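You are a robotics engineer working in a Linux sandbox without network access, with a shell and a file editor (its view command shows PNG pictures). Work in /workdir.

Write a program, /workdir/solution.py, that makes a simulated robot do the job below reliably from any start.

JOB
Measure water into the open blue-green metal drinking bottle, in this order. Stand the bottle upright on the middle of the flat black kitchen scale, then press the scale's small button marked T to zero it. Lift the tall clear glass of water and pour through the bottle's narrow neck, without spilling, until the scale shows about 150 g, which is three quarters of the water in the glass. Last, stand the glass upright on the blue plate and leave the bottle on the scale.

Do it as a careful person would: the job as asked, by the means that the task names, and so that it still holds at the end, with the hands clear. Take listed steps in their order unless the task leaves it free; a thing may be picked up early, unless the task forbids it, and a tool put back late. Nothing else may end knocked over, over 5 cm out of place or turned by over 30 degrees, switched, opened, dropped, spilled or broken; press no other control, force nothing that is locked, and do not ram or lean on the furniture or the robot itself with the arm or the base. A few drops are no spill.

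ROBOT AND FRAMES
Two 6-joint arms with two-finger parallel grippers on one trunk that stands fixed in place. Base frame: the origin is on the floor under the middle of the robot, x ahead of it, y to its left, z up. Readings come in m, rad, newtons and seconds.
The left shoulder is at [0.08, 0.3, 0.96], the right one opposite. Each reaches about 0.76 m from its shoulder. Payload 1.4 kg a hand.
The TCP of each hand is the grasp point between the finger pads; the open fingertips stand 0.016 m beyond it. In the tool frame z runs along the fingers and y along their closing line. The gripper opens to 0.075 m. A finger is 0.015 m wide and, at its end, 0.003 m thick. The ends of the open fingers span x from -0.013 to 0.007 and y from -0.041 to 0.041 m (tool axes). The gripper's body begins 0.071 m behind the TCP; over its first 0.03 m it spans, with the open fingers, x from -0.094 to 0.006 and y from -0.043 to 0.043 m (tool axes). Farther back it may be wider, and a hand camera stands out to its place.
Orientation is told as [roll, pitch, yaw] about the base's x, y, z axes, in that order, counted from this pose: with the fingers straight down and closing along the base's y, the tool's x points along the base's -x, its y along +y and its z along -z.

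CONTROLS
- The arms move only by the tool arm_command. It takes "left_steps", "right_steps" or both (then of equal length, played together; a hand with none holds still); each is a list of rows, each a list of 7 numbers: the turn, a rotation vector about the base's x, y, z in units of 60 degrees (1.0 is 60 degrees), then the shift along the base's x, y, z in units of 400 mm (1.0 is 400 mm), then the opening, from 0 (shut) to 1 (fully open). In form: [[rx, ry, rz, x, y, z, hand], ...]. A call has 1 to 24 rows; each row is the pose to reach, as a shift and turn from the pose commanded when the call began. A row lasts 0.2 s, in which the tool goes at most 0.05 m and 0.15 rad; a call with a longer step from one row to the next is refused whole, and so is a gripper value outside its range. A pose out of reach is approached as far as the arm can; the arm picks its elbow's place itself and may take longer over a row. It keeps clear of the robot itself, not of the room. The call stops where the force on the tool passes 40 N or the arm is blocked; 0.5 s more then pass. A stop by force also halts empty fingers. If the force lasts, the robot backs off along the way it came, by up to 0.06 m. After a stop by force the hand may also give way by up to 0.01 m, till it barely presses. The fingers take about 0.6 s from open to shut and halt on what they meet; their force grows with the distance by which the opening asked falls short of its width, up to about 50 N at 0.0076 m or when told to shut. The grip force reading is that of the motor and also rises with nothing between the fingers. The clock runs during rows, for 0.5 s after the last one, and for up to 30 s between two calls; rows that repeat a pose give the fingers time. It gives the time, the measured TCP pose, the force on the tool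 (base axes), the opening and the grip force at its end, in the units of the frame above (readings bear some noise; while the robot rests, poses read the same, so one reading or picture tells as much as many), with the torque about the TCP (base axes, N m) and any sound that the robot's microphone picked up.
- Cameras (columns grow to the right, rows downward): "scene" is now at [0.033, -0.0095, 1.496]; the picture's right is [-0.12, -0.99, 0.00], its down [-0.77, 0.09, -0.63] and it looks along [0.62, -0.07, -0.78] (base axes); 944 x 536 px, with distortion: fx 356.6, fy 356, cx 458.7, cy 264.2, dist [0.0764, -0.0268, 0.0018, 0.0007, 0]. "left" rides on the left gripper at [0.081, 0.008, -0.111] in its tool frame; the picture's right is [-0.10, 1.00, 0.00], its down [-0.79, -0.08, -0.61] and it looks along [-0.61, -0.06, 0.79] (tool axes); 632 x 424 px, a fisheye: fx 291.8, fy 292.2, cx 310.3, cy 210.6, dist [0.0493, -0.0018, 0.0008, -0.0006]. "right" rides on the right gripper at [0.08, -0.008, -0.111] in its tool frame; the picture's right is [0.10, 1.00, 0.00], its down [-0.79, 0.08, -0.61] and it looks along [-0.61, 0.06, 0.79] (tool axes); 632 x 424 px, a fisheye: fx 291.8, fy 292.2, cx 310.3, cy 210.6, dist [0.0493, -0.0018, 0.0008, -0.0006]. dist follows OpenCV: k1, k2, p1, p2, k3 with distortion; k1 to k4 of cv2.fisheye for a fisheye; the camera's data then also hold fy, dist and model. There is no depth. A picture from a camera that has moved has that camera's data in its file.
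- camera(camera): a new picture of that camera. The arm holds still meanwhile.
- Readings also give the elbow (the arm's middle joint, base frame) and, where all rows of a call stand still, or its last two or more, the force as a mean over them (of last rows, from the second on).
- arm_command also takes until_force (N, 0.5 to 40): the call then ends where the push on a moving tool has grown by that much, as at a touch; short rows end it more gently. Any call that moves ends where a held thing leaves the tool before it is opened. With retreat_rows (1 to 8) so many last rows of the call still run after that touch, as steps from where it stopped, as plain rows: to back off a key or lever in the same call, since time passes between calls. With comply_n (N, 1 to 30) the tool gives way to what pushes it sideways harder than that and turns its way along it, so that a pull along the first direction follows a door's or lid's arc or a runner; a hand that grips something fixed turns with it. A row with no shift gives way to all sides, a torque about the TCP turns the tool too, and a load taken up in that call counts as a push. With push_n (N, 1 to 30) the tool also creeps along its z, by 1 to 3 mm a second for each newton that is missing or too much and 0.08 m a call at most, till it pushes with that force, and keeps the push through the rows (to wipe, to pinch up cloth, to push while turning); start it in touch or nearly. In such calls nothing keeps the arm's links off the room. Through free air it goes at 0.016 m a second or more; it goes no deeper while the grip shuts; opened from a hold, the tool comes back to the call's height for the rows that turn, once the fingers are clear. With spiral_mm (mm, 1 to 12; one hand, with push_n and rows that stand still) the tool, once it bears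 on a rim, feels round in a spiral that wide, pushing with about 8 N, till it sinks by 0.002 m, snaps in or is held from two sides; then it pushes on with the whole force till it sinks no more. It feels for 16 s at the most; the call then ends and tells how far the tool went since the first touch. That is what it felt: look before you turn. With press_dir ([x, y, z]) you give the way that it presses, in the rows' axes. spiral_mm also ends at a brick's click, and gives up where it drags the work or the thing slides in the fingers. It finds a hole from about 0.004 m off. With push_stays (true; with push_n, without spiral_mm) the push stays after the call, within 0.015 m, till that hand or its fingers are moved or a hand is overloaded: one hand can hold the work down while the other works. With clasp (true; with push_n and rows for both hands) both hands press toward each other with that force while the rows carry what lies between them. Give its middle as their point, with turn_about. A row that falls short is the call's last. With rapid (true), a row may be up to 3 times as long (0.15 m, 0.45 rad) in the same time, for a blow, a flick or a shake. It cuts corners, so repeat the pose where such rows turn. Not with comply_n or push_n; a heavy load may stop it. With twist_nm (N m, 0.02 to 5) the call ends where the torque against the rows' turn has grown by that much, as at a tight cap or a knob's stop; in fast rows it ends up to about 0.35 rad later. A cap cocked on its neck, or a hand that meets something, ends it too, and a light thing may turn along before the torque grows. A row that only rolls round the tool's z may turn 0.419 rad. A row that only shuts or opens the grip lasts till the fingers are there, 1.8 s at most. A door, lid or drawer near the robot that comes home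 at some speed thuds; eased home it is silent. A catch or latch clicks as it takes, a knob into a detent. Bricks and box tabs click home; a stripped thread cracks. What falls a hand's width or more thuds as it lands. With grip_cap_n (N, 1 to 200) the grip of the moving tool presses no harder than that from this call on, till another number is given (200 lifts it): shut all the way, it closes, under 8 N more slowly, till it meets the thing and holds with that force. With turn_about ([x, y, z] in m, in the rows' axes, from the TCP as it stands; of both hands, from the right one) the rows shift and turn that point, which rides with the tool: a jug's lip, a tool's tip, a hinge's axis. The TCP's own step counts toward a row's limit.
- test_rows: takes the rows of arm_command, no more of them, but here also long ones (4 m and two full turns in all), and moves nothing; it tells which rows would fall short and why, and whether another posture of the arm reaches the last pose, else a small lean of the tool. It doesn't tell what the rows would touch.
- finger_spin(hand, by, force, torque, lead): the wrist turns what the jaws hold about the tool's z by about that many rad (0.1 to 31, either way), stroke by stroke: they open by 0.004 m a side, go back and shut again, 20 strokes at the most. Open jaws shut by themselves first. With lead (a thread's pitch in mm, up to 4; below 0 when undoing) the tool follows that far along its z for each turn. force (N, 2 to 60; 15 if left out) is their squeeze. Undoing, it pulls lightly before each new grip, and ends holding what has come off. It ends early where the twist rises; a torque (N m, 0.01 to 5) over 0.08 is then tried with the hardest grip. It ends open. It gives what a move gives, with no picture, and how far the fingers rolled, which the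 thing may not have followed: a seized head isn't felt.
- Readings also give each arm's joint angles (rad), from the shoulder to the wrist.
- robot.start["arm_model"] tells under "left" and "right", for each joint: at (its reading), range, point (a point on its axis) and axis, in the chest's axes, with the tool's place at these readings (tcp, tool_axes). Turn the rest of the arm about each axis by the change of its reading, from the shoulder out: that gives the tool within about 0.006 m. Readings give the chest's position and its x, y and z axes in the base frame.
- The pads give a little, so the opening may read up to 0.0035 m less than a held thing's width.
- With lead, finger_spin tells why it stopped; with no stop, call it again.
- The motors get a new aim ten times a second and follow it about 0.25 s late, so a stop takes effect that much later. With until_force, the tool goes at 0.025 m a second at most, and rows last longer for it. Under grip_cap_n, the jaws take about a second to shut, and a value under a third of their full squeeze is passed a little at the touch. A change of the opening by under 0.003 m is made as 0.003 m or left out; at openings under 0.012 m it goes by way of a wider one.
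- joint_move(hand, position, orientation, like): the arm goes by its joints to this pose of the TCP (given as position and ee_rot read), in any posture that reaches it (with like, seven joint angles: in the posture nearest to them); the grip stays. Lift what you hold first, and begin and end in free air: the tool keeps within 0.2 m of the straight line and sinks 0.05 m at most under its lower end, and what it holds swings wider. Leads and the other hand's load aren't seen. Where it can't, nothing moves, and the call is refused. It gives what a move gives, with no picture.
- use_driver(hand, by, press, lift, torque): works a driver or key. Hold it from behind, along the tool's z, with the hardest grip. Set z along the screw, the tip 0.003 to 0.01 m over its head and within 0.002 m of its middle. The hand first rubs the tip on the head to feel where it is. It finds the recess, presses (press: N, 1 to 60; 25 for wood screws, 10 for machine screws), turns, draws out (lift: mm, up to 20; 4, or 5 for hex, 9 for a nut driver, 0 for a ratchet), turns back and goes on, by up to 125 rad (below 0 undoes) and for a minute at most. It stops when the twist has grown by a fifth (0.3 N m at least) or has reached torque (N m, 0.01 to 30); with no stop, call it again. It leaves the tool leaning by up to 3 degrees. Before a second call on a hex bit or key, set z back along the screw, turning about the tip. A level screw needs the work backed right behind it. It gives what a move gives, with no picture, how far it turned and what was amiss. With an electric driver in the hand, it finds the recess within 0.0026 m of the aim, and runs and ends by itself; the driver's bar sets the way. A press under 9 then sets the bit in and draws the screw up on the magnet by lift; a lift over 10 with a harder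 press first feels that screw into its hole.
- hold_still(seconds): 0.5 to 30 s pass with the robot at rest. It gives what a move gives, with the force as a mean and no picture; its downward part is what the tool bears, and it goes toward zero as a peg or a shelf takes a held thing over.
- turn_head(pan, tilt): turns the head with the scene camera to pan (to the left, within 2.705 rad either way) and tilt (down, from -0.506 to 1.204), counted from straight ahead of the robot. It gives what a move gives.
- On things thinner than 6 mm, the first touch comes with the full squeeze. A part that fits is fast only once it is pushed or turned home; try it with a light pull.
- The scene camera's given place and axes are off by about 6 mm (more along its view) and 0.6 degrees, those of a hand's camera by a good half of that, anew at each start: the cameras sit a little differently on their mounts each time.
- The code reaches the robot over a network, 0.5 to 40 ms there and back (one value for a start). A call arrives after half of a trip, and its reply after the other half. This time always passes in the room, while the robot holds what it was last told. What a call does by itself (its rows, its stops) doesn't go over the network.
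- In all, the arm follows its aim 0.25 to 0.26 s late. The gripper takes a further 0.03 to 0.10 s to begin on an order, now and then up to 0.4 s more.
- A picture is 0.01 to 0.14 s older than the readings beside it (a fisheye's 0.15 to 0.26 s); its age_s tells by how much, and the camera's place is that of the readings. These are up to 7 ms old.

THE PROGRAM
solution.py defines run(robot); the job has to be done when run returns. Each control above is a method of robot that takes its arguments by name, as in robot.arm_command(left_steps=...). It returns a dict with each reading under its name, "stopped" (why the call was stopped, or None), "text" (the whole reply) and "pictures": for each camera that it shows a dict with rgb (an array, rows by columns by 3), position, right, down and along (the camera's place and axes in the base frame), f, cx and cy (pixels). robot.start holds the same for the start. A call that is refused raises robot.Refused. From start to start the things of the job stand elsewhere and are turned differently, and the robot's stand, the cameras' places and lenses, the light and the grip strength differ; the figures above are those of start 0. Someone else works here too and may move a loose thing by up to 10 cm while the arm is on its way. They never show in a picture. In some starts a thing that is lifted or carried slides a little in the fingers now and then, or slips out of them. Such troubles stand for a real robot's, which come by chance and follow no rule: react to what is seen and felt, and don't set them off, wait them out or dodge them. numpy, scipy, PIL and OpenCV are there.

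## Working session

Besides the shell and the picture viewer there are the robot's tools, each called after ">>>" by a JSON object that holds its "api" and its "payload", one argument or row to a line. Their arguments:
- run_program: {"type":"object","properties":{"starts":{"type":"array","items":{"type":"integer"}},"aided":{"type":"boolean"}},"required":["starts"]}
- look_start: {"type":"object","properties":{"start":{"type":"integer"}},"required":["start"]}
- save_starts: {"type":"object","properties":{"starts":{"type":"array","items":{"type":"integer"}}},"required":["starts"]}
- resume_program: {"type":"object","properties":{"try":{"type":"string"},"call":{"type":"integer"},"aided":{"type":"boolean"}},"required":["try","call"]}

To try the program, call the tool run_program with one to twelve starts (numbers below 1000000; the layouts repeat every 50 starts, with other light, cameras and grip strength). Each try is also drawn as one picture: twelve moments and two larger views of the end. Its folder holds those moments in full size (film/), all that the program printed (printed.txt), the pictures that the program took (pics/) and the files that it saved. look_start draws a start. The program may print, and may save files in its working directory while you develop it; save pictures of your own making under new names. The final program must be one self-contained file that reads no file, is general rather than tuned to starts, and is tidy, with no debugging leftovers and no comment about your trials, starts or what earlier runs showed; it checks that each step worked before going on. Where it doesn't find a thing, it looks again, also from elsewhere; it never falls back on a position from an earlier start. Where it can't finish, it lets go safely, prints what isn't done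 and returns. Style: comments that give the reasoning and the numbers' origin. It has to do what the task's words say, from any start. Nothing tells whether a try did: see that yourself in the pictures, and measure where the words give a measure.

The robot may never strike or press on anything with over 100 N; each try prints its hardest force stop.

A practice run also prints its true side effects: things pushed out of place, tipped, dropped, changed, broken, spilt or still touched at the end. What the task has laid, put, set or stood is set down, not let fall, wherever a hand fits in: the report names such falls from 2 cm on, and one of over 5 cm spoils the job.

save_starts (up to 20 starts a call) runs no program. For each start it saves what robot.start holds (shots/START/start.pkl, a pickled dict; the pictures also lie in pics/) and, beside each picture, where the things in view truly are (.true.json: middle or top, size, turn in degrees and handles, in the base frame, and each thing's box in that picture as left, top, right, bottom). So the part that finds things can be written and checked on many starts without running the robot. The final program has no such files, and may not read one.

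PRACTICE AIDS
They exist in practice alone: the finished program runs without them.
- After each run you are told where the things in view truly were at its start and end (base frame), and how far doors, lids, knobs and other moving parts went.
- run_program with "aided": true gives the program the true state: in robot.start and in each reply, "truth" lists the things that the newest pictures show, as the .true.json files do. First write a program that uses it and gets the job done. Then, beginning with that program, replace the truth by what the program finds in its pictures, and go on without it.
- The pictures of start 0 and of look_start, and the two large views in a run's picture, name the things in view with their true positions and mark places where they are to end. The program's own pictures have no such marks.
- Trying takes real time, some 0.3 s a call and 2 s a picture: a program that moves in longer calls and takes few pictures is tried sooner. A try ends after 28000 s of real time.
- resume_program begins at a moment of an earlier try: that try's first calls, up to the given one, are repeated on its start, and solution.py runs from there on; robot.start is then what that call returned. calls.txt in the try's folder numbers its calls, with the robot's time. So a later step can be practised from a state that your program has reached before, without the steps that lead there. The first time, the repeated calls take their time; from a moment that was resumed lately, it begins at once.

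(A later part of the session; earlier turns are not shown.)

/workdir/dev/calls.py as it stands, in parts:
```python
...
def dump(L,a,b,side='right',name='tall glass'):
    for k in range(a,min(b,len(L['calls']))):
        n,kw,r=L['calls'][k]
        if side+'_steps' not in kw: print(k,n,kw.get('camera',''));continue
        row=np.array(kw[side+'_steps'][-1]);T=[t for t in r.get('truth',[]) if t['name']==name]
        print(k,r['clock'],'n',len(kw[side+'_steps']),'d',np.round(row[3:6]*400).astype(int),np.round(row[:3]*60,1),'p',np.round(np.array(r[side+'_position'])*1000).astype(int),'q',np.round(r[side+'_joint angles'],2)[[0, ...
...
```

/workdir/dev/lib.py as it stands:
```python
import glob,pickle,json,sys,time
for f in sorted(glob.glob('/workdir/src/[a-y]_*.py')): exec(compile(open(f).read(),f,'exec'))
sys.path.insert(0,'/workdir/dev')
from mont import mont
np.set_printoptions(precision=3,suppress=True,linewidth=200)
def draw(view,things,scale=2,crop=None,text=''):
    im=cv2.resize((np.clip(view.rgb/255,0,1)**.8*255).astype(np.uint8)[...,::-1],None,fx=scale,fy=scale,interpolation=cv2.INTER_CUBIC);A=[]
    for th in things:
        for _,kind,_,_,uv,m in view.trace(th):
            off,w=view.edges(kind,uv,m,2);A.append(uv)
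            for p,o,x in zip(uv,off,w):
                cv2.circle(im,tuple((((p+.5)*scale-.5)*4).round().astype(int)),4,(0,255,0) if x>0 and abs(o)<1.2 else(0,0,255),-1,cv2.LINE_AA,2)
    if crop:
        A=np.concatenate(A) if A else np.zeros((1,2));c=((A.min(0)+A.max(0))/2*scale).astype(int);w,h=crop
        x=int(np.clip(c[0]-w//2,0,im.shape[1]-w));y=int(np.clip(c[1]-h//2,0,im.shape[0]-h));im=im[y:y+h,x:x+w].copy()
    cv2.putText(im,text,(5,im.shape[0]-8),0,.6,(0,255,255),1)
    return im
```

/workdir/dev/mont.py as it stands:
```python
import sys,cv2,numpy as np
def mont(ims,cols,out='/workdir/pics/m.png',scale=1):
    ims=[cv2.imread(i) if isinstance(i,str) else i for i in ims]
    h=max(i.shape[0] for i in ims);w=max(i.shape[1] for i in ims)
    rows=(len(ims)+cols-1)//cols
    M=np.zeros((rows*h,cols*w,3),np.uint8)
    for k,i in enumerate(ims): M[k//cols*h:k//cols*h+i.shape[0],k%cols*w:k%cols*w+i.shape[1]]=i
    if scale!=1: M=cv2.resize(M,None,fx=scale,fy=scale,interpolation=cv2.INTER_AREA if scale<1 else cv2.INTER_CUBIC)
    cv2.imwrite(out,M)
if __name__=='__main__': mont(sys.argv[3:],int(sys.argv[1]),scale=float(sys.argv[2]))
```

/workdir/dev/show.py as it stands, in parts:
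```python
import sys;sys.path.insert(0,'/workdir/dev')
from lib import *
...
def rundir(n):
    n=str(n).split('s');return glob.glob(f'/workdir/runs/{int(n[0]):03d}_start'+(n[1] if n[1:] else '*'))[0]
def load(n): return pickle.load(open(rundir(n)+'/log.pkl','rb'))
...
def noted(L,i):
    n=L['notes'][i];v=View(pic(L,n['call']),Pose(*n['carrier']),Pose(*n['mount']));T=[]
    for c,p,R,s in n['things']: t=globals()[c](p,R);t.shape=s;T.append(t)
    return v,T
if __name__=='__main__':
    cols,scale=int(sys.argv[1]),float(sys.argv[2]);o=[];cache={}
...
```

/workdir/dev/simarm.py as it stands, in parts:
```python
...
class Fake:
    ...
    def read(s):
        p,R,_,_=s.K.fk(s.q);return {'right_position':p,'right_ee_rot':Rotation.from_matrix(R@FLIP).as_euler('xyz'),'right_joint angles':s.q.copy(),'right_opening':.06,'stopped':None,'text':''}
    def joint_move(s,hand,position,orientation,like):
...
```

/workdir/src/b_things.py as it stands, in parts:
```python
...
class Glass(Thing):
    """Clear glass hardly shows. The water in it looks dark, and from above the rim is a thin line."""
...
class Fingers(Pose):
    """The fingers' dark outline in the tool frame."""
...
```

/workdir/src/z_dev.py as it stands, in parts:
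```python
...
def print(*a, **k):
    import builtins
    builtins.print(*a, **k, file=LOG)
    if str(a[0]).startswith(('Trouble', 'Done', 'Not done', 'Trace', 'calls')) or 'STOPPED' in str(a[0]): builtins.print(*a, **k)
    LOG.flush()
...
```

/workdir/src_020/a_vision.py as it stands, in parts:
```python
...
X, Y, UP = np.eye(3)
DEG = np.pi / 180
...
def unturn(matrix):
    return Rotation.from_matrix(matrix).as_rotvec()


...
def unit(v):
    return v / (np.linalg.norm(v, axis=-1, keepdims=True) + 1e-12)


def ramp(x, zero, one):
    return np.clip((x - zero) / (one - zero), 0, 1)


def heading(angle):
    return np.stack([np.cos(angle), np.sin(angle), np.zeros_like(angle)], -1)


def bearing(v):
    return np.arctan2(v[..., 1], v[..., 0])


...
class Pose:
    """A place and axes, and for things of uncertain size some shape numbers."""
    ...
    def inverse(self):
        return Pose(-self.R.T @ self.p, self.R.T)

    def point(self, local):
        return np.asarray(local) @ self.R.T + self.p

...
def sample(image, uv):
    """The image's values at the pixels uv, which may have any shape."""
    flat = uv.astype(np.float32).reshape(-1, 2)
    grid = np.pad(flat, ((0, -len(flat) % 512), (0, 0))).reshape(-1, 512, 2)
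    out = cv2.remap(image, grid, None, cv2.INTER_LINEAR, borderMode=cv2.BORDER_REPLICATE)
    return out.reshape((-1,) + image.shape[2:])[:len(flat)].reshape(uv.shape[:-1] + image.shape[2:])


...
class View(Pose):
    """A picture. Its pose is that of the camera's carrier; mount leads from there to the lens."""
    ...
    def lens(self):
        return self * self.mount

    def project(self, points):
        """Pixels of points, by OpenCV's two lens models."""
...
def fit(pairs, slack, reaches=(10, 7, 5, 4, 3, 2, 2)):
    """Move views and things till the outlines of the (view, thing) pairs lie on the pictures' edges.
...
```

View /workdir/pics/m.png

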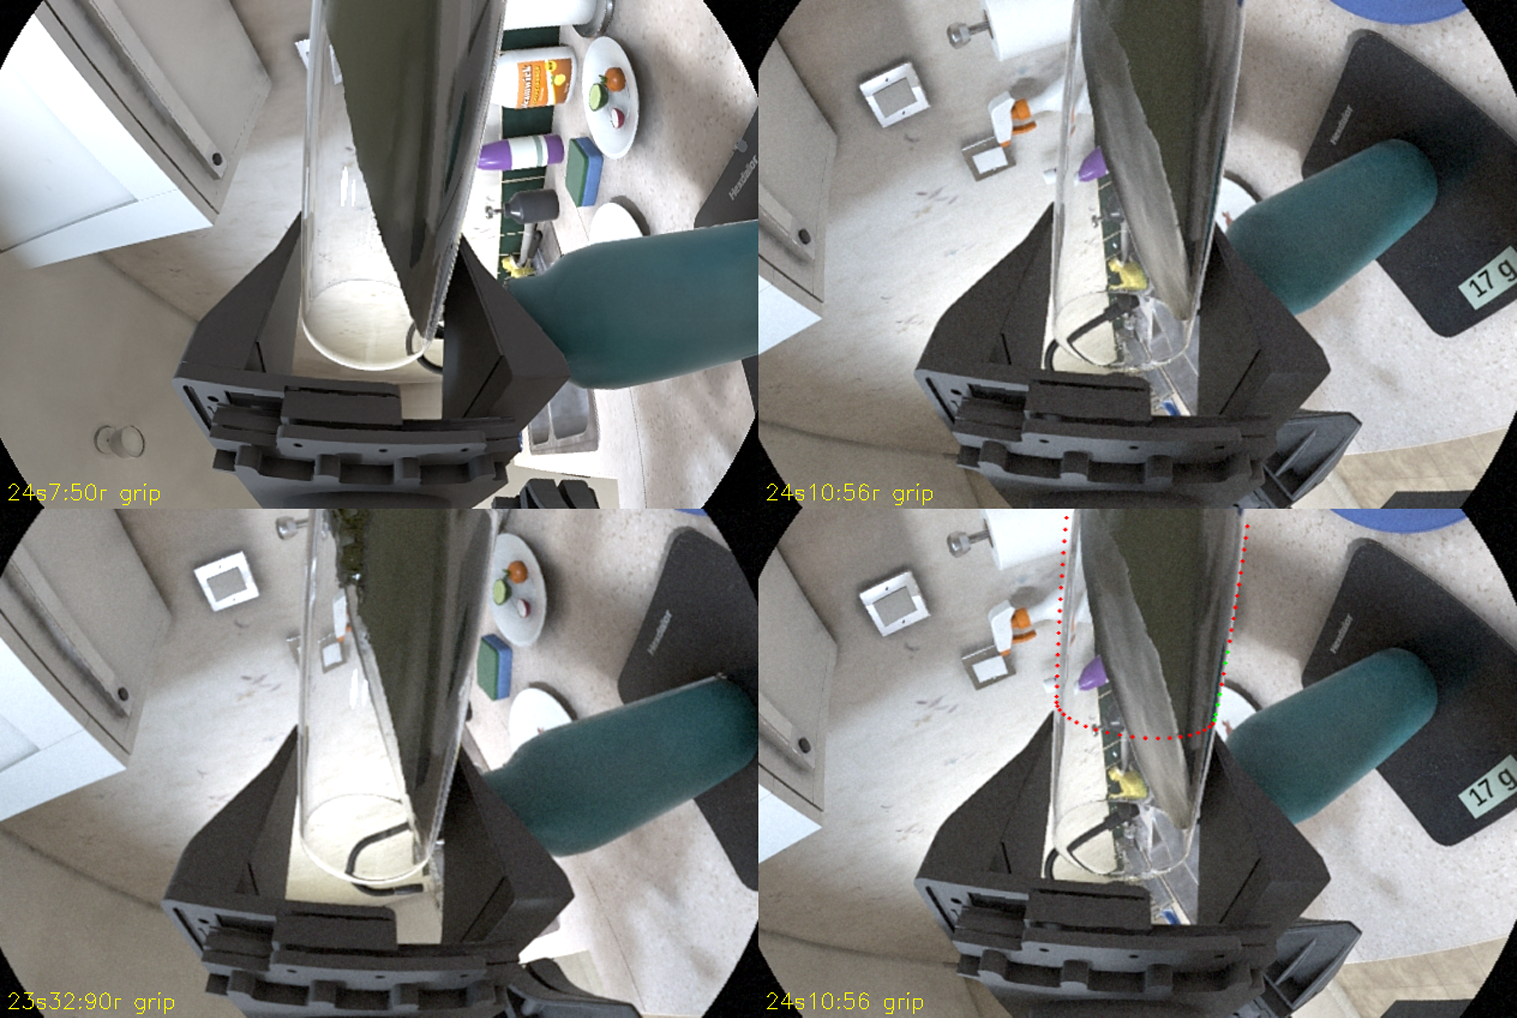

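```bash
cd /workdir; cat > dev/gside.py <<'EOF'
import sys;sys.path.insert(0,'/workdir/dev')
from show import *
def strip(v,g,hs=np.arange(.02,.152,.001),rs=np.arange(.023,.0391,.0002)):
    eye=g.inverse().point(v.lens.p);o=[]
    for s in(-1,1):
        a=bearing(eye)+s*np.arccos(.031/np.hypot(*eye[:2]))
        P=rs[None,:,None]*heading(a)+hs[:,None,None]*UP
        im=sample(v.rgb,v.project(g.point(P)));im[:6,int((.031-.023)/.0002)]=(255,0,0);im[-4:,int((.031-.023)/.0002)]=(255,0,0)
        o.append(im if s>0 else im[:,::-1])
    return cv2.resize(np.clip(np.hstack(o),0,255).astype(np.uint8)[...,::-1],None,fx=1,fy=1.5)
o=[]
for a in sys.argv[1:]:
    L=load(a);G=[i for i,n in enumerate(L['notes']) if n['tag']=='grip' and n['cam']=='right']
    for i in [G[int(k)] for k in np.linspace(0,len(G)-1,9)]:
        v,T=noted(L,i);im=strip(v,T[0]).copy();cv2.putText(im,f'{a}:{i} {T[0].tilt/DEG:.0f}',(20,30),0,.45,(0,255,255),1);o.append(cv2.copyMakeBorder(im,0,3,0,6,0))
mont(o,9)
EOF
python3 dev/gside.py 24s10 24s7 24s3 23s8 20s17
```

```text
(no output)
```

View /workdir/pics/m.png

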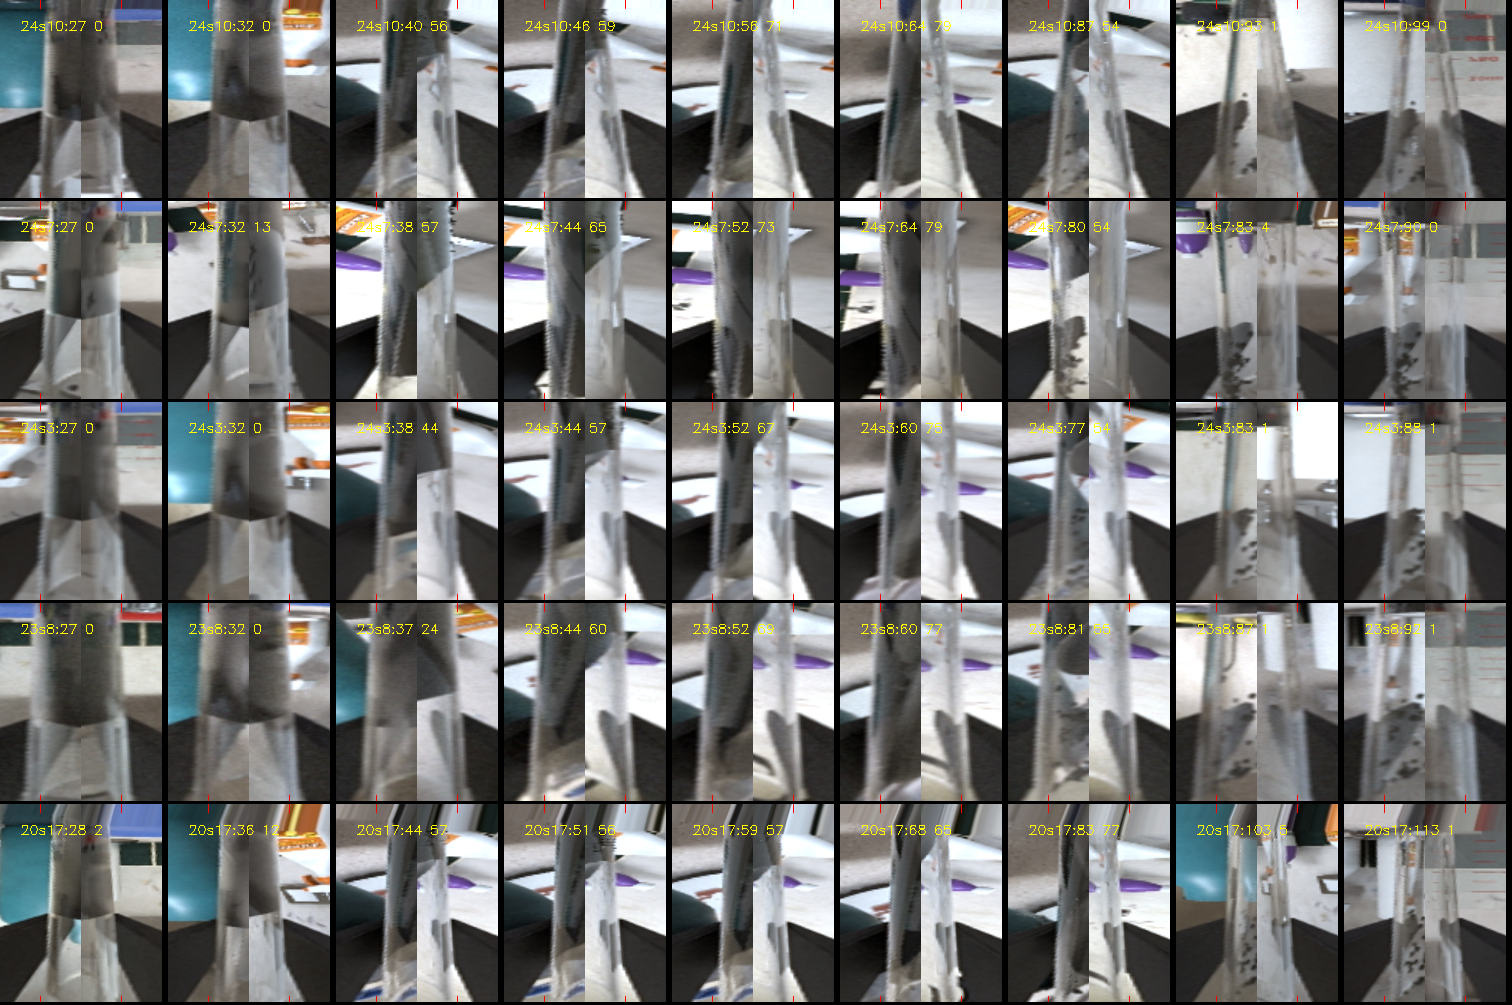

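```bash
cd /workdir; cat > dev/gset.py <<'EOF'
import sys;sys.path.insert(0,'/workdir/dev')
from show import *
S={}
for a in '23s0 23s4 23s8 23s32 24s1 24s2 24s3 24s5 24s7 24s9 24s10 24s11 20s17 20s0 20s4 14s0 14s4 14s6'.split():
    try: L=load(a)
    except Exception as e: print(a,e);continue
    G=[i for i,n in enumerate(L['notes']) if n['tag']=='grip' and n['cam']=='right']
    S[a]=[]
    for i in G:
        n=L['notes'][i];T=[t for t in L['calls'][n['call']][2].get('truth',[]) if t['name']=='tall glass']
        S[a].append((i,n,L['calls'][n['call']][2]['pictures']['right'],T[0] if T else None))
    print(a,len(G),S[a][0][3] if G else '')
pickle.dump(S,open('dev/gset.pkl','wb'))
EOF
python3 dev/gset.py; cat dev/lib.py
```

```text
23s0 32 {'name': 'tall glass', 'centre': [0.582, -0.175, 1.008], 'size': [0.064, 0.062, 0.15], 'yaw': -112.0, 'tilt': 1, 'foot_top_z': [0.933, 1.084]}
23s4 34 {'name': 'tall glass', 'centre': [0.408, -0.283, 1.012], 'size': [0.064, 0.062, 0.15], 'yaw': -44.0, 'tilt': 0, 'foot_top_z': [0.937, 1.087]}
23s8 33 {'name': 'tall glass', 'centre': [0.42, -0.261, 1.015], 'size': [0.064, 0.062, 0.15], 'yaw': 112.0, 'tilt': 0, 'foot_top_z': [0.94, 1.09]}
23s32 43 {'name': 'tall glass', 'centre': [0.556, -0.227, 1.008], 'size': [0.064, 0.062, 0.15], 'yaw': -162.0, 'tilt': 1, 'foot_top_z': [0.932, 1.083]}
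24s1 32 {'name': 'tall glass', 'centre': [0.555, -0.313, 1.016], 'size': [0.064, 0.062, 0.15], 'yaw': 174.0, 'tilt': 0, 'foot_top_z': [0.94, 1.091]}
24s2 32 {'name': 'tall glass', 'centre': [0.434, -0.271, 1.015], 'size': [0.064, 0.062, 0.15], 'yaw': 23.0, 'tilt': 1, 'foot_top_z': [0.94, 1.09]}
24s3 33 {'name': 'tall glass', 'centre': [0.516, -0.24, 1.014], 'size': [0.064, 0.062, 0.15], 'yaw': -137.0, 'tilt': 0, 'foot_top_z': [0.939, 1.089]}
24s5 28 {'name': 'tall glass', 'centre': [0.461, -0.167, 1.015], 'size': [0.064, 0.062, 0.15], 'yaw': -160.0, 'tilt': 0, 'foot_top_z': [0.94, 1.09]}
24s7 29 {'name': 'tall glass', 'centre': [0.639, -0.145, 1.01], 'size': [0.064, 0.062, 0.15], 'yaw': 36.0, 'tilt': 0, 'foot_top_z': [0.935, 1.086]}
24s9 29 {'name': 'tall glass', 'centre': [0.489, -0.25, 1.014], 'size': [0.064, 0.062, 0.15], 'yaw': 144.0, 'tilt': 1, 'foot_top_z': [0.939, 1.09]}
24s10 37 {'name': 'tall glass', 'centre': [0.395, -0.254, 1.016], 'size': [0.064, 0.062, 0.15], 'yaw': 156.0, 'tilt': 0, 'foot_top_z': [0.941, 1.091]}
24s11 31 {'name': 'tall glass', 'centre': [0.386, -0.284, 1.016], 'size': [0.064, 0.062, 0.15], 'yaw': -107.0, 'tilt': 0, 'foot_top_z': [0.941, 1.091]}
20s17 51 {'name': 'tall glass', 'centre': [0.439, -0.138, 1.005], 'size': [0.064, 0.062, 0.15], 'yaw': 0.0, 'tilt': 2, 'foot_top_z': [0.929, 1.082]}
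20s0 24 {'name': 'tall glass', 'centre': [0.58, -0.178, 0.999], 'size': [0.064, 0.062, 0.15], 'yaw': -112.0, 'tilt': 3, 'foot_top_z': [0.922, 1.076]}
20s4 84 {'name': 'tall glass', 'centre': [0.41, -0.292, 1.008], 'size': [0.064, 0.062, 0.15], 'yaw': -51.0, 'tilt': 2, 'foot_top_z': [0.932, 1.085]}
14s0 28 {'name': 'tall glass', 'centre': [0.58, -0.176, 1.001], 'size': [0.064, 0.062, 0.15], 'yaw': -111.0, 'tilt': 2, 'foot_top_z': [0.924, 1.078]}
14s4 85 {'name': 'tall glass', 'centre': [0.41, -0.283, 1.009], 'size': [0.064, 0.062, 0.15], 'yaw': -49.0, 'tilt': 2, 'foot_top_z': [0.933, 1.085]}
14s6 36 {'name': 'tall glass', 'centre': [0.369, -0.245, 1.011], 'size': [0.064, 0.062, 0.15], 'yaw': 129.0, 'tilt': 1, 'foot_top_z': [0.935, 1.087]}
import glob,pickle,json,sys,time
for f in sorted(glob.glob('/workdir/src/[a-y]_*.py')): exec(compile(open(f).read(),f,'exec'))
sys.path.insert(0,'/workdir/dev')
from mont import mont
np.set_printoptions(precision=3,suppress=True,linewidth=200)
def draw(view,things,scale=2,crop=None,text=''):
    im=cv2.resize((np.clip(view.rgb/255,0,1)**.8*255).astype(np.uint8)[...,::-1],None,fx=scale,fy=scale,interpolation=cv2.INTER_CUBIC);A=[]
    for th in things:
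        for _,kind,_,_,uv,m in view.trace(th):
            off,w=view.edges(kind,uv,m,2);A.append(uv)
            for p,o,x in zip(uv,off,w):
                cv2.circle(im,tuple((((p+.5)*scale-.5)*4).round().astype(int)),4,(0,255,0) if x>0 and abs(o)<1.2 else(0,0,255),-1,cv2.LINE_AA,2)
    if crop:
        A=np.concatenate(A) if A else np.zeros((1,2));c=((A.min(0)+A.max(0))/2*scale).astype(int);w,h=crop
        x=int(np.clip(c[0]-w//2,0,im.shape[1]-w));y=int(np.clip(c[1]-h//2,0,im.shape[0]-h));im=im[y:y+h,x:x+w].copy()
    cv2.putText(im,text,(5,im.shape[0]-8),0,.6,(0,255,255),1)
    return im
```

```bash
cd /workdir; cat > dev/gw.py <<'EOF'
import sys;sys.path.insert(0,'/workdir/dev')
from show import *
S=pickle.load(open('dev/gset.pkl','rb'))
def V(n,p): return View({**p,'rgb':cv2.imdecode(p['rgb'],1)},Pose(*n['carrier']),Pose(*n['mount']))
def prof(v,g,hs,rs):
    eye=g.inverse().point(v.lens.p);o=[]
    for s in(-1,1):
        a=bearing(eye)+s*np.arccos(.031/np.hypot(*eye[:2]))
        P=rs[None,:,None]*heading(a)+hs[:,None,None]*UP
        im=np.log(sample(v.rgb,v.project(g.point(P)))+20);o.append(im)
    return np.array(o)
if __name__=='__main__':
  hs=np.arange(.02,.152,.001);rs=np.arange(.025,.0371,.0001);o=[]
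  for a,N in S.items():
    L=load(a);i,n,p,t=N[0];g=Pose(*n['things'][0][1:3]);r=[c[2] for c in L['calls'][:n['call']] if 'right_opening' in c[2]][-1]
    E=0
    for i,n,p,_ in N[:8]:
        im=prof(V(n,p),Pose(*n['things'][0][1:3]),hs,rs);E=E+ramp(np.abs(im[:,:,8:]-im[:,:,:-8]).mean(-1),0,.25)
    E=E/len(N[:8]);im=(np.hstack([E[0][:,::-1],E[1]])*255).astype(np.uint8);im=cv2.cvtColor(cv2.resize(im,None,fx=1,fy=2),8)
    for x in(56,113+56): im[::10,x]=(0,0,255)
    rel=(t['yaw']-bearing(g.R[:,0])/DEG)%180
    cv2.putText(im,f"{a} {rel:.0f} {r['right_opening']*1000:.1f}",(50,20),0,.45,(0,255,255),1);o.append(im)
    print(a,round(rel),r['right_opening'],r['right_grip_force'])
  mont(o,6)
EOF
python3 dev/gw.py
```

```text
23s0 54 0.0619 50.5
23s4 148 0.0622 54.6
23s8 121 0.062 59.2
23s32 9 0.0627 59.4
24s1 175 0.062 50.4
24s2 20 0.0624 57.3
24s3 35 0.0628 50.8
24s5 2 0.0614 53.5
24s7 21 0.0621 50.9
24s9 136 0.0628 52.7
24s10 147 0.0624 50.7
24s11 70 0.0623 51.4
20s17 157 0.0615 56.8
20s0 54 0.0619 50.0
20s4 112 0.0626 57.2
14s0 55 0.0619 50.5
14s4 143 0.0626 58.7
14s6 105 0.0615 50.2
```

View /workdir/pics/m.png

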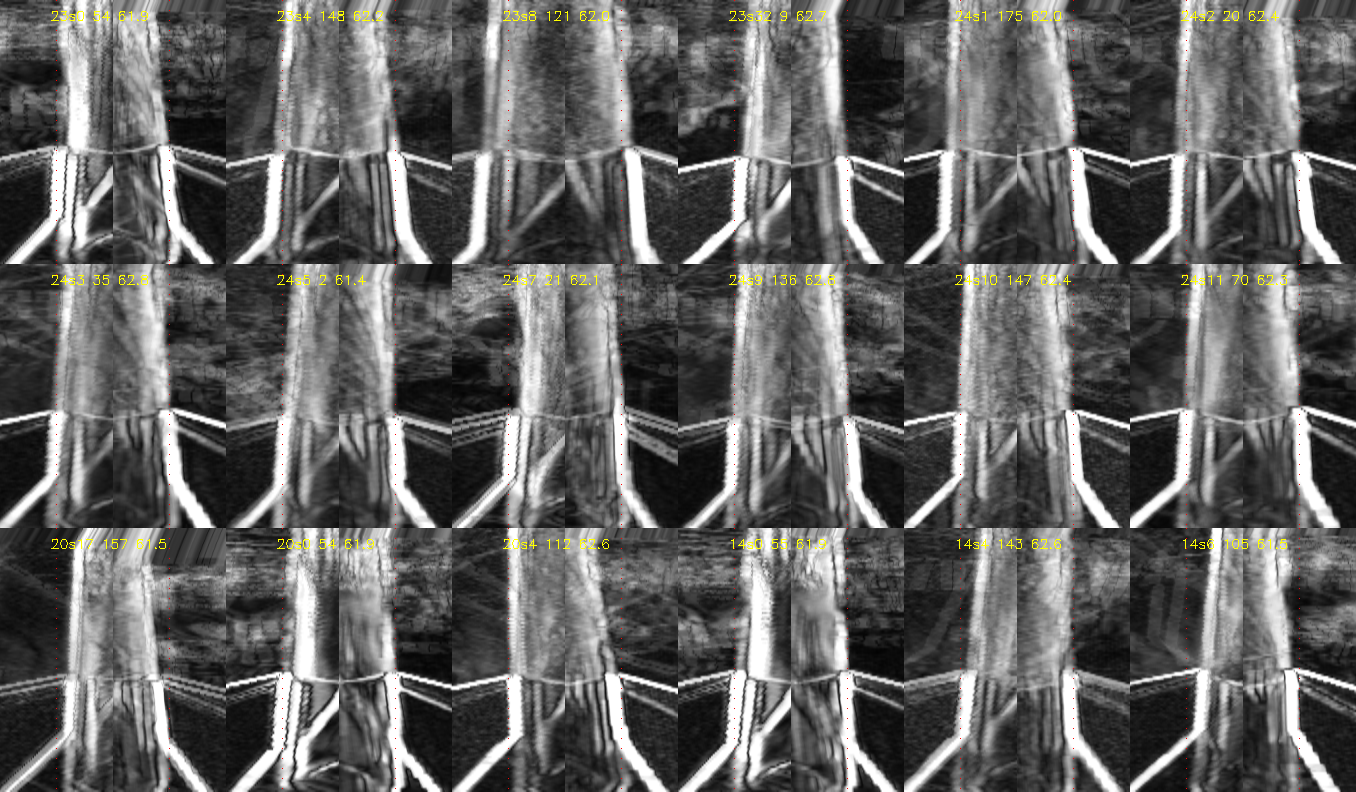

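```bash
cd /workdir; cat > dev/gfit.py <<'EOF'
import sys;sys.path.insert(0,'/workdir/dev')
from gw import *
np.set_printoptions(precision=1,suppress=True,linewidth=200)
def sides(g,view,k=0.12,gap=2.5,wq=.7):
    eye=g.inverse().point(view.lens.p);h=np.arange(.03,.145,.003)
    deep,lean,aside=np.meshgrid(np.arange(-.014,.0141,.001),np.arange(-20,21)*DEG,np.arange(-.001,.0011,.0005),indexing='ij')
    img=np.log(view.rgb+20);score=0
    for s in(-1,1):
        out=heading(bearing(eye)+s*np.arccos(.031/np.hypot(*eye[:2])))
        P=(deep[...,None]+lean[...,None]*(h-.106))[...,None]*X+aside[...,None,None]*Y+(.030+.01*h)[:,None]*out+h[:,None]*UP
        uv=view.project(g.point(P));n=unit(view.project(g.point(.032*out+.1*UP))-view.project(g.point(.031*out+.1*UP)))
        a,b,c,d=(sample(img,uv+o*n) for o in(-1,1,gap-1,gap+1))
        score=score+(ramp(np.abs(a-b).mean(-1),0,k)-wq*ramp(np.abs(c-d).mean(-1),0,k)).mean(-1)/2
    j=np.unravel_index(np.argmax(score),score.shape)
    return deep[j]*1000,lean[j]/DEG,aside[j]*1000,score[j],score.max(2)
if __name__=='__main__':
  for a,N in S.items():
    if sys.argv[1:] and a not in sys.argv[1:]: continue
    o=[]
    for i,n,p,t in N[::max(1,len(N)//16)]:
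        g=Glass(*n['things'][0][1:3]);d,l,s,sc,_=sides(g,V(n,p));o.append(f'{g.tilt/DEG:.0f}:{d:.0f},{l:.0f}'+('?' if sc<.3 else ''))
    print(a.ljust(6),' '.join(o),f'{sc:.2f}')
EOF
time python3 dev/gfit.py
```

```text
23s0   0:-0,-5 0:-0,-4 1:2,-3 25:-0,-3 45:-1,-4 60:1,-2 65:-0,-3 69:-0,-3 73:-1,-4 77:-0,-3 81:1,-2 56:1,-2 30:1,-5 30:1,-5 0:-1,-1 0:-1,-2 0.73
23s4   0:-2,-2 2:-2,-5 1:4,-4 1:-2,-2 12:-3,-9 39:-2,-4 57:-3,-6 60:-2,-5 65:-3,-6 69:-2,-5 73:-3,-6 77:-3,-4 81:-3,-5 29:-3,-5 0:-1,-2 2:2,-4 1:-2,-4 0.55
23s8   0:-7,-1 0:-7,-5 0:-8,0 1:-8,-6 24:-7,0 45:-8,-5 60:-8,-3 65:-9,-4 69:-9,-5 73:-8,-5 77:-8,-4 80:-8,-4 55:-9,-4 5:-11,-3 1:-12,-3 0:-12,-4 1:-12,-6 0.58
23s32  0:3,-1 2:3,-1 1:2,-1 13:2,-2 39:2,-2 57:5,0 57:5,0 57:5,1 57:9,0 57:9,0 57:4,-1 63:4,0 67:4,-2 71:4,-4 75:8,-1 79:5,0 82:4,-7 29:5,-1 30:5,-1 5:5,0 2:9,0 0:5,0 0.67
24s1   0:-4,-5 1:-3,-4 1:-4,-2 13:-4,-2 37:-4,-3 57:-4,-3 62:-4,-5 67:-1,0 71:-4,-5 75:-1,0 79:-4,-5 81:-4,-3 30:-4,-3 0:-4,-2 1:-3,-4 1:-4,-2 0.78
24s2   0:-3,-2 1:-3,-1 0:-2,-1 13:-1,0 37:-3,-3 57:-2,-3 63:-2,-2 67:-1,-1 71:-2,-2 75:-3,-3 79:-1,-1 81:-1,-1 30:-2,-3 0:-2,-1 0:1,-2 0:-3,-3 0.75
24s3   0:4,-2 2:-0,-1 0:1,-1 24:-0,-2 44:-0,-2 57:-0,-2 57:-0,-2 63:-0,-2 67:-0,-2 71:-0,-2 75:-0,-2 79:-0,-2 54:-0,-1 5:-0,-1 1:-0,-3 2:-0,-2 1:-1,-3 0.77
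24s5   1:-0,-2 1:-1,-1 0:-0,-1 0:-0,-2 13:1,-3 25:1,-4 37:-0,-2 45:-1,-6 57:-2,-7 60:-0,-5 63:-0,-3 65:-1,-5 67:1,-4 69:1,-1 71:1,-3 73:-0,-7 75:1,-5 77:2,-2 79:-0,-3 80:1,-1 81:-1,-4 54:-1,-4 29:2,-7 3:2,-6 2:2,-9 1:1,-8 0:1,-7 0:1,-7 0.65
24s7   0:-0,-8 0:1,-4 0:1,-4 13:1,-2 25:1,-2 38:3,-1 45:3,0 57:2,0 60:4,5 63:1,1 65:-0,1 67:1,2 69:1,2 71:-0,1 73:-0,-1 75:1,2 77:-0,1 79:1,3 81:-0,1 82:-0,0 56:2,3 54:2,3 29:-0,-1 30:-0,-1 4:-0,1 0:-0,0 0:-1,2 0:-1,1 0:-0,3 0.51
24s9   1:-1,-3 1:-1,-6 1:-2,-2 1:-1,-1 1:-1,-1 13:-0,-1 25:-1,-2 39:-1,-2 45:-1,-2 57:-1,-2 60:-1,-2 63:-1,-5 65:-0,-1 67:-0,-5 69:-2,-8 71:-0,-5 73:-2,-6 75:-0,-5 77:-0,-5 79:-0,-1 81:-0,-4 54:-1,-4 29:-1,-3 3:-1,-2 2:-0,-4 2:-1,-2 1:-1,-2 1:-1,-2 1:-1,-2 0.80
24s10  0:-1,-2 3:1,-1 0:2,1 24:-1,-2 44:-0,-2 57:3,-2 57:3,-9 63:3,-9 67:2,-9 71:2,-11 75:9,-16 79:8,-17 83:-1,-17 58:3,-8 30:4,-5 0:1,-5 2:-0,-13 1:-1,-11 0:-1,-12 0.55
24s11  0:5,1 0:-1,-5 1:-1,0 1:-1,-1 0:-1,-1 0:-0,0 13:-1,-2 25:-0,-1 39:-0,-1 45:-0,-1 57:-2,-4 60:-1,-3 63:-1,-2 65:-1,-2 67:-1,-2 69:-1,-2 71:-0,-1 73:-0,-1 75:-1,-2 77:-0,-1 79:-2,-6 81:-0,-1 54:-1,-3 29:-1,-2 3:-0,-1 0:-0,-1 1:-0,-1 1:2,-2 1:6,0 0:-0,-1 0:-0,-1 0.80
20s17  2:4,-1 2:5,0 12:5,-1 45:5,-2 57:5,-1 57:5,-1 56:4,-2 57:5,-3 56:5,-1 57:5,-1 63:5,-1 69:5,-1 75:5,-2 81:5,-3 30:5,-1 0:5,-1 1:5,-2 0.70
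20s0   2:1,0 2:-1,-3 1:-0,-2 2:1,-1 1:-0,-1 2:-1,-6 1:1,-2 1:-0,-4 0:1,0 0:-1,-2 2:-0,-2 1:-0,-2 1:-0,-2 2:-1,-5 3:-1,-5 4:-1,-4 3:-0,-2 2:-0,-2 1:-1,-4 0:-0,-2 3:-0,-1 3:-0,-2 1:-0,-2 1:-0,-2 0.63
20s4   2:1,3 13:3,4 57:3,-2 1:7,-6 3:-1,-3 1:-0,-2 45:-1,-2 56:-0,-4 1:1,-6 2:-1,-8 1:-1,-5 12:-2,-2 45:-2,-4 57:-0,0 63:-3,-5 3:-1,-5 2:-2,-7 0.54
14s0   2:2,0 0:-1,-3 1:-1,-2 0:1,0 1:-0,-4 2:-1,-6 4:-0,-2 0:1,-1 2:-0,-2 1:1,-2 2:4,1 0:2,-3 1:6,4 1:1,-3 1:3,-5 1:3,-5 1:1,-4 1:1,-2 3:1,1 0:1,0 1:1,0 0:1,-3 0:-0,-4 12:-0,-5 25:-0,-3 3:-1,-4 4:1,-1 0:-1,-2 0.64
14s4   1:1,-3 1:1,-2 24:1,-3 29:4,1 8:4,-14 3:-1,-2 0:-1,-3 46:-1,-8 1:1,-5 3:-2,-1 26:-4,-4 30:-2,-2 5:-0,0 3:-1,-7 12:2,0 45:-1,1 2:1,-6 0.61
14s6   1:4,-1 1:5,0 1:4,-2 25:5,-2 38:5,-2 57:5,-2 57:5,-2 57:5,-4 60:6,-2 65:5,-3 69:5,-2 73:3,-4 77:5,-1 81:4,-3 30:4,-3 0:4,-2 2:4,-1 1:5,-2 0.73
real	0m49.037s
user	0m42.030s
sys	0m7.050s
```

```bash
cd /workdir; cat > dev/gh.py <<'EOF'
import sys;sys.path.insert(0,'/workdir/dev')
from gw import *
np.set_printoptions(precision=1,suppress=True,linewidth=200)
for a,N in S.items():
    i,n,p,t=N[0];H=Pose(*n['hold']);v=V(n,p);F=Fingers(.0622)
    w=View({**p,'rgb':cv2.imdecode(p['rgb'],1)},Pose(),Pose(*n['mount']))
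    sh=fit([(w,F)],{w:[.004]*3+[.005]*3},(6,4,3,2))
    print(a.ljust(6),'grip pt',H.point(.106*UP)*1000,'pitch',round(np.arctan2(H.R[2,2],-H.R[0,2])/DEG,1),'mount',n['mount'][0]*1000,'f',round(p['f'],1),'refit',w.p*1000,unturn(w.R)/DEG,round(sh[0],2), open(rundir(a)+'/notes.txt').read().split('right mount')[1].split('\n')[0])
EOF
python3 dev/gh.py; grep -nE "^2[1-9] |short|^pick" runs/023_start8/notes.txt | cut -c1-170;  python3 dev/st.py 23s8 80 100
```

```text
23s0   grip pt [ 0.6  0.  -1.1] pitch -8.0 mount [  78.    -3.2 -111.9] f 291.8 refit [-0.1  0.   0.3] [-0. -0. -0.] 0.68  0.98 [-2.9  4.6 -0.5] [ 0.  -0.2 -0.1]
23s4   grip pt [ 1.1  0.  -0.8] pitch -7.8 mount [  79.9   -6.6 -111. ] f 291.8 refit [-0.5  0.1  0.9] [ 0. -0. -0.] 0.61  0.92 [-0.2  1.8 -1.2] [ 0.3 -0.1 -0.2]
23s8   grip pt [ 2.3  0.  -0.9] pitch -8.0 mount [  82.4   -9.6 -113.3] f 291.8 refit [-0.4  0.1  0.8] [-0.1 -0.  -0. ] 0.58  1.0 [ 1.3 -1.6 -1.4] [-0.1 -0.2 -0. ]
23s32  grip pt [7.4 0.  1. ] pitch -7.8 mount [  82.8   -9.5 -107.2] f 291.8 refit [-1.2  0.2  1.8] [-0. -0. -0.] 0.73  0.98 [ 1.9 -1.7  4.5] [ 0.  -0.2 -0.1]
24s1   grip pt [ 1.4  0.  -0.6] pitch -7.9 mount [  80.4   -5.6 -111.4] f 291.8 refit [-0.4  0.   1. ] [ 0.1 -0.  -0. ] 0.65  0.98 [ 0.6  2.4 -1.9] [ 0.2 -0.1 -0.1]
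24s2   grip pt [3.8 0.  0.9] pitch -7.6 mount [  79.    -6.5 -108.9] f 291.8 refit [-0.5  0.1  1. ] [-0.1 -0.   0. ] 0.68  0.97 [-2.1  0.1  2.5] [-0.1 -0.1  0. ]
24s3   grip pt [ 0.9  0.  -0.1] pitch -7.7 mount [  82.   -10.2 -120. ] f 291.8 refit [-1.2  0.2  2.5] [ 0.1 -0.1 -0. ] 0.68  0.97 [  2.8  -2.3 -12.4] [ 0.1 -0.2 -0.1]
24s5   grip pt [ 1.3  0.  -0. ] pitch -7.5 mount [  79.3   -5.  -111.1] f 291.8 refit [ 0.3  0.  -0.2] [-0.  -0.1 -0. ] 0.65  0.97 [-1.7  2.9  0.8] [ 0.  -0.2 -0.1]
24s7   grip pt [0.1 0.  0. ] pitch -8.2 mount [  83.2  -10.5 -112.1] f 291.8 refit [-0.5  0.2  1.1] [-0.  -0.1 -0. ] 0.73  0.94 [ 2.9 -3.5 -2.1] [ 0.  -0.1 -0. ]
24s9   grip pt [7.7 0.  0.2] pitch -7.7 mount [  83.4   -6.6 -113.2] f 291.8 refit [-1.2  0.2  2. ] [-0.1 -0.   0. ] 0.67  1.0 [ 2.6  0.  -2. ] [-0.1 -0.1  0. ]
24s10  grip pt [1.4 0.  0.7] pitch -8.0 mount [  79.    -7.9 -111.5] f 291.8 refit [-0.9  0.1  1.8] [-0.  -0.1 -0. ] 0.73  0.98 [-1.7 -1.  -0.7] [-0.  -0.2 -0. ]
24s11  grip pt [-0.2  0.  -0.4] pitch -8.0 mount [  80.2  -11.7 -112.6] f 291.8 refit [-0.5  0.1  0.7] [-0. -0. -0.] 0.73  0.97 [-0.2 -4.9 -2.4] [ 0.  -0.1 -0. ]
20s17  grip pt [1.2 0.  0.8] pitch -8.0 mount [  70.2   -7.5 -101.9] f 291.8 refit [0.1 0.1 0.4] [-0.  -0.1 -0. ] 0.73  0.89 [-10.5   0.7  10. ] [-0.  -0.1 -0. ]
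20s0   grip pt [-0.4  0.   0.3] pitch -8.0 mount [  78.1   -2.9 -112.1] f 291.8 refit [-0.   0.   0.3] [-0. -0. -0.] 0.7  0.98 [-2.9  4.2 -0.3] [ 0.  -0.2 -0. ]
20s4   grip pt [ 2.1  0.  -0.6] pitch -7.6 mount [  79.9   -6.7 -111.2] f 291.8 refit [-1.1  0.2  1.9] [ 0. -0. -0.] 0.73  0.92 [-0.1  1.8 -1.3] [ 0.3 -0.1 -0.2]
14s0   grip pt [-1.2  0.  -0.5] pitch -8.1 mount [  78.   -3. -112.] f 291.8 refit [0.1 0.  0.1] [-0. -0. -0.] 0.67  0.98 [-2.8  4.2 -0.3] [ 0.  -0.2 -0. ]
14s4   grip pt [-0.5  0.   0.6] pitch -7.9 mount [  79.8   -6.5 -110.9] f 291.8 refit [-0.8  0.1  1. ] [ 0. -0. -0.] 0.67  0.94 [-0.2  1.9 -1.1] [ 0.3 -0.1 -0.2]
14s6   grip pt [-0.6  0.  -0.4] pitch -7.8 mount [  79.   -10.8 -106.5] f 291.8 refit [ 0.2  0.  -0.1] [-0.1 -0.1 -0. ] 0.79  0.95 [-2.1 -2.   5.3] [-0.  -0.1 -0. ]
4:pick bottle yaw off 0 cost 0.0
29:pick glass yaw off -15 cost 0.46
30: short [ -0.5  55.5 -13.9] [-2.2 -5.3  5.5]
31:21 c78 follow [0.77,0.3] gl[-10.5 -4.1 0. ]
32:22 c79 sight [0.86,0.87] err[-10. -1.6 -0.2][0.1 -0.8 0.3] gl[-10.6 -4.1 0. ] bo[-6.6 -4.8 0.5]
33:23 c82 follow [0.8,0.32] gl[-10.5 -4.1 0. ]
34:24 c83 sight [0.88,0.86] err[-13.9 -1.1 0.2][-0.1 -0.9 -0.3] gl[-10.6 -4.1 0. ] bo[-7.7 -5.9 0.5]
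35:25 c85 sight [0.7,0.81] err[-13.8 -1.3 -1.8][-0.3 -0.4 -0.1] gl[-10.6 -4.1 0. ] bo[-7.7 -6.4 0.5]
36:26 c88 sight [0.71,0.81] err[-16.3 -2.5 -2.6][-0.1 -0.5 -0.8] gl[-10.6 -4.1 0. ] bo[-7.8 -6.9 0.5]
37:27 c98 grip [] gl[-11.1 -2.4 0.9] (0.32, 0.22, -37.5)
38:28 c99 follow [1.0] bo[-7.2 -5.6 0.5]
40:29 c104 grip [] gl[-8.6 -3.5 1.3]t0.2/1 (0.41, 0.41, -1.0)
80 r w0.0 n9 ask [54 50 -23] [-2 -4 5] err [-1 -4 -1] [0 0 0] unf [1 4 1] q3 2.72 [420 -259 985]t0   
81 r w0.0 n2 ask [0 4 -1] [0 0 1] err [0 0 -2] [0 0 0] unf [0 0 2] q3 2.72 [420 -259 985]t0   
84 r w0.0 n6 ask [44 -7 -6] [1 0 0] err [-1 0 -2] [0 1 0] unf [1 0 2] q3 2.73 [420 -259 985]t0   
86 r w0.0 n5 ask [35 -5 -3] [0 -1 0] err [0 -1 3] [1 0 0] unf [0 1 -3] q3 2.71 [420 -259 985]t0   
87 r w0.0 n2 ask [0 1 -3] [-1 0 0] err [0 0 2] [0 0 0] unf [0 0 -2] q3 2.71 [420 -259 985]t0   
89 r w0.0 n3 ask [13 -1 -2] [0 1 1] err [0 0 -4] [0 0 0] unf [0 0 4] q3 2.69 [420 -259 985]t0   
90 r w0.0 n2 ask [0 0 4] [0 0 0] err [0 0 1] [0 0 0] unf [0 0 -1] q3 2.69 [420 -259 985]t0   
91 r w0.0 n5 ask [29 -5 -7] [0 0 0] err [0 -1 -1] [0 0 0] unf [0 1 1] q3 2.64 [420 -259 985]t0   
92 r w0.0 n4 ask [0 0 0] [0 0 0] err [1 0 2] [0 0 0] unf [-1 0 -2] q3 2.63 [420 -259 985]t0   
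93 r w4.3 h3 ask [0 0 0] [0 0 0] err [0 0 1] [0 0 0] unf [0 0 -1] q3 2.63 [420 -260 985]t0   
96 r w4.3 h2 ask [0 0 29] [0 0 -1] err [-1 0 1] [0 0 0] unf [0 0 -2] q3 2.53 [420 -261 1015]t0   
```

```bash
cd /workdir; python3 - <<'EOF'
import pickle
for s in (0,3,8,17,32):
    P=pickle.load(open(f'shots/{s}/start.pkl','rb'))['pictures']
    for k in ('scene','right'):
        p=P[k];print(s,k,{q:p[q] for q in ('f','fy','cx','cy','dist')})
EOF
python3 dev/show.py 3 0.8 23s8:26 23s8:27r 24s3:27r 20s17:28r 23s8:44r 20s17:44r
```

```text
0 scene {'f': 356.6, 'fy': 356.0, 'cx': 458.7, 'cy': 264.2, 'dist': array([ 0.0764, -0.0268,  0.0018,  0.0007,  0.    ])}
0 right {'f': 291.8, 'fy': 292.2, 'cx': 310.3, 'cy': 210.6, 'dist': array([ 0.0493, -0.0018,  0.0008, -0.0006])}
3 scene {'f': 395.9, 'fy': 395.2, 'cx': 458.7, 'cy': 264.2, 'dist': array([ 0.0764, -0.0268,  0.0018,  0.0007,  0.    ])}
3 right {'f': 291.8, 'fy': 292.2, 'cx': 310.3, 'cy': 210.6, 'dist': array([ 0.0493, -0.0018,  0.0008, -0.0006])}
8 scene {'f': 377.9, 'fy': 377.3, 'cx': 458.7, 'cy': 264.2, 'dist': array([ 0.0764, -0.0268,  0.0018,  0.0007,  0.    ])}
8 right {'f': 291.8, 'fy': 292.2, 'cx': 310.3, 'cy': 210.6, 'dist': array([ 0.0493, -0.0018,  0.0008, -0.0006])}
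17 scene {'f': 405.7, 'fy': 405.1, 'cx': 458.7, 'cy': 264.2, 'dist': array([ 0.0764, -0.0268,  0.0018,  0.0007,  0.    ])}
17 right {'f': 291.8, 'fy': 292.2, 'cx': 310.3, 'cy': 210.6, 'dist': array([ 0.0493, -0.0018,  0.0008, -0.0006])}
32 scene {'f': 428.0, 'fy': 427.3, 'cx': 458.7, 'cy': 264.2, 'dist': array([ 0.0764, -0.0268,  0.0018,  0.0007,  0.    ])}
32 right {'f': 291.8, 'fy': 292.2, 'cx': 310.3, 'cy': 210.6, 'dist': array([ 0.0493, -0.0018,  0.0008, -0.0006])}
```

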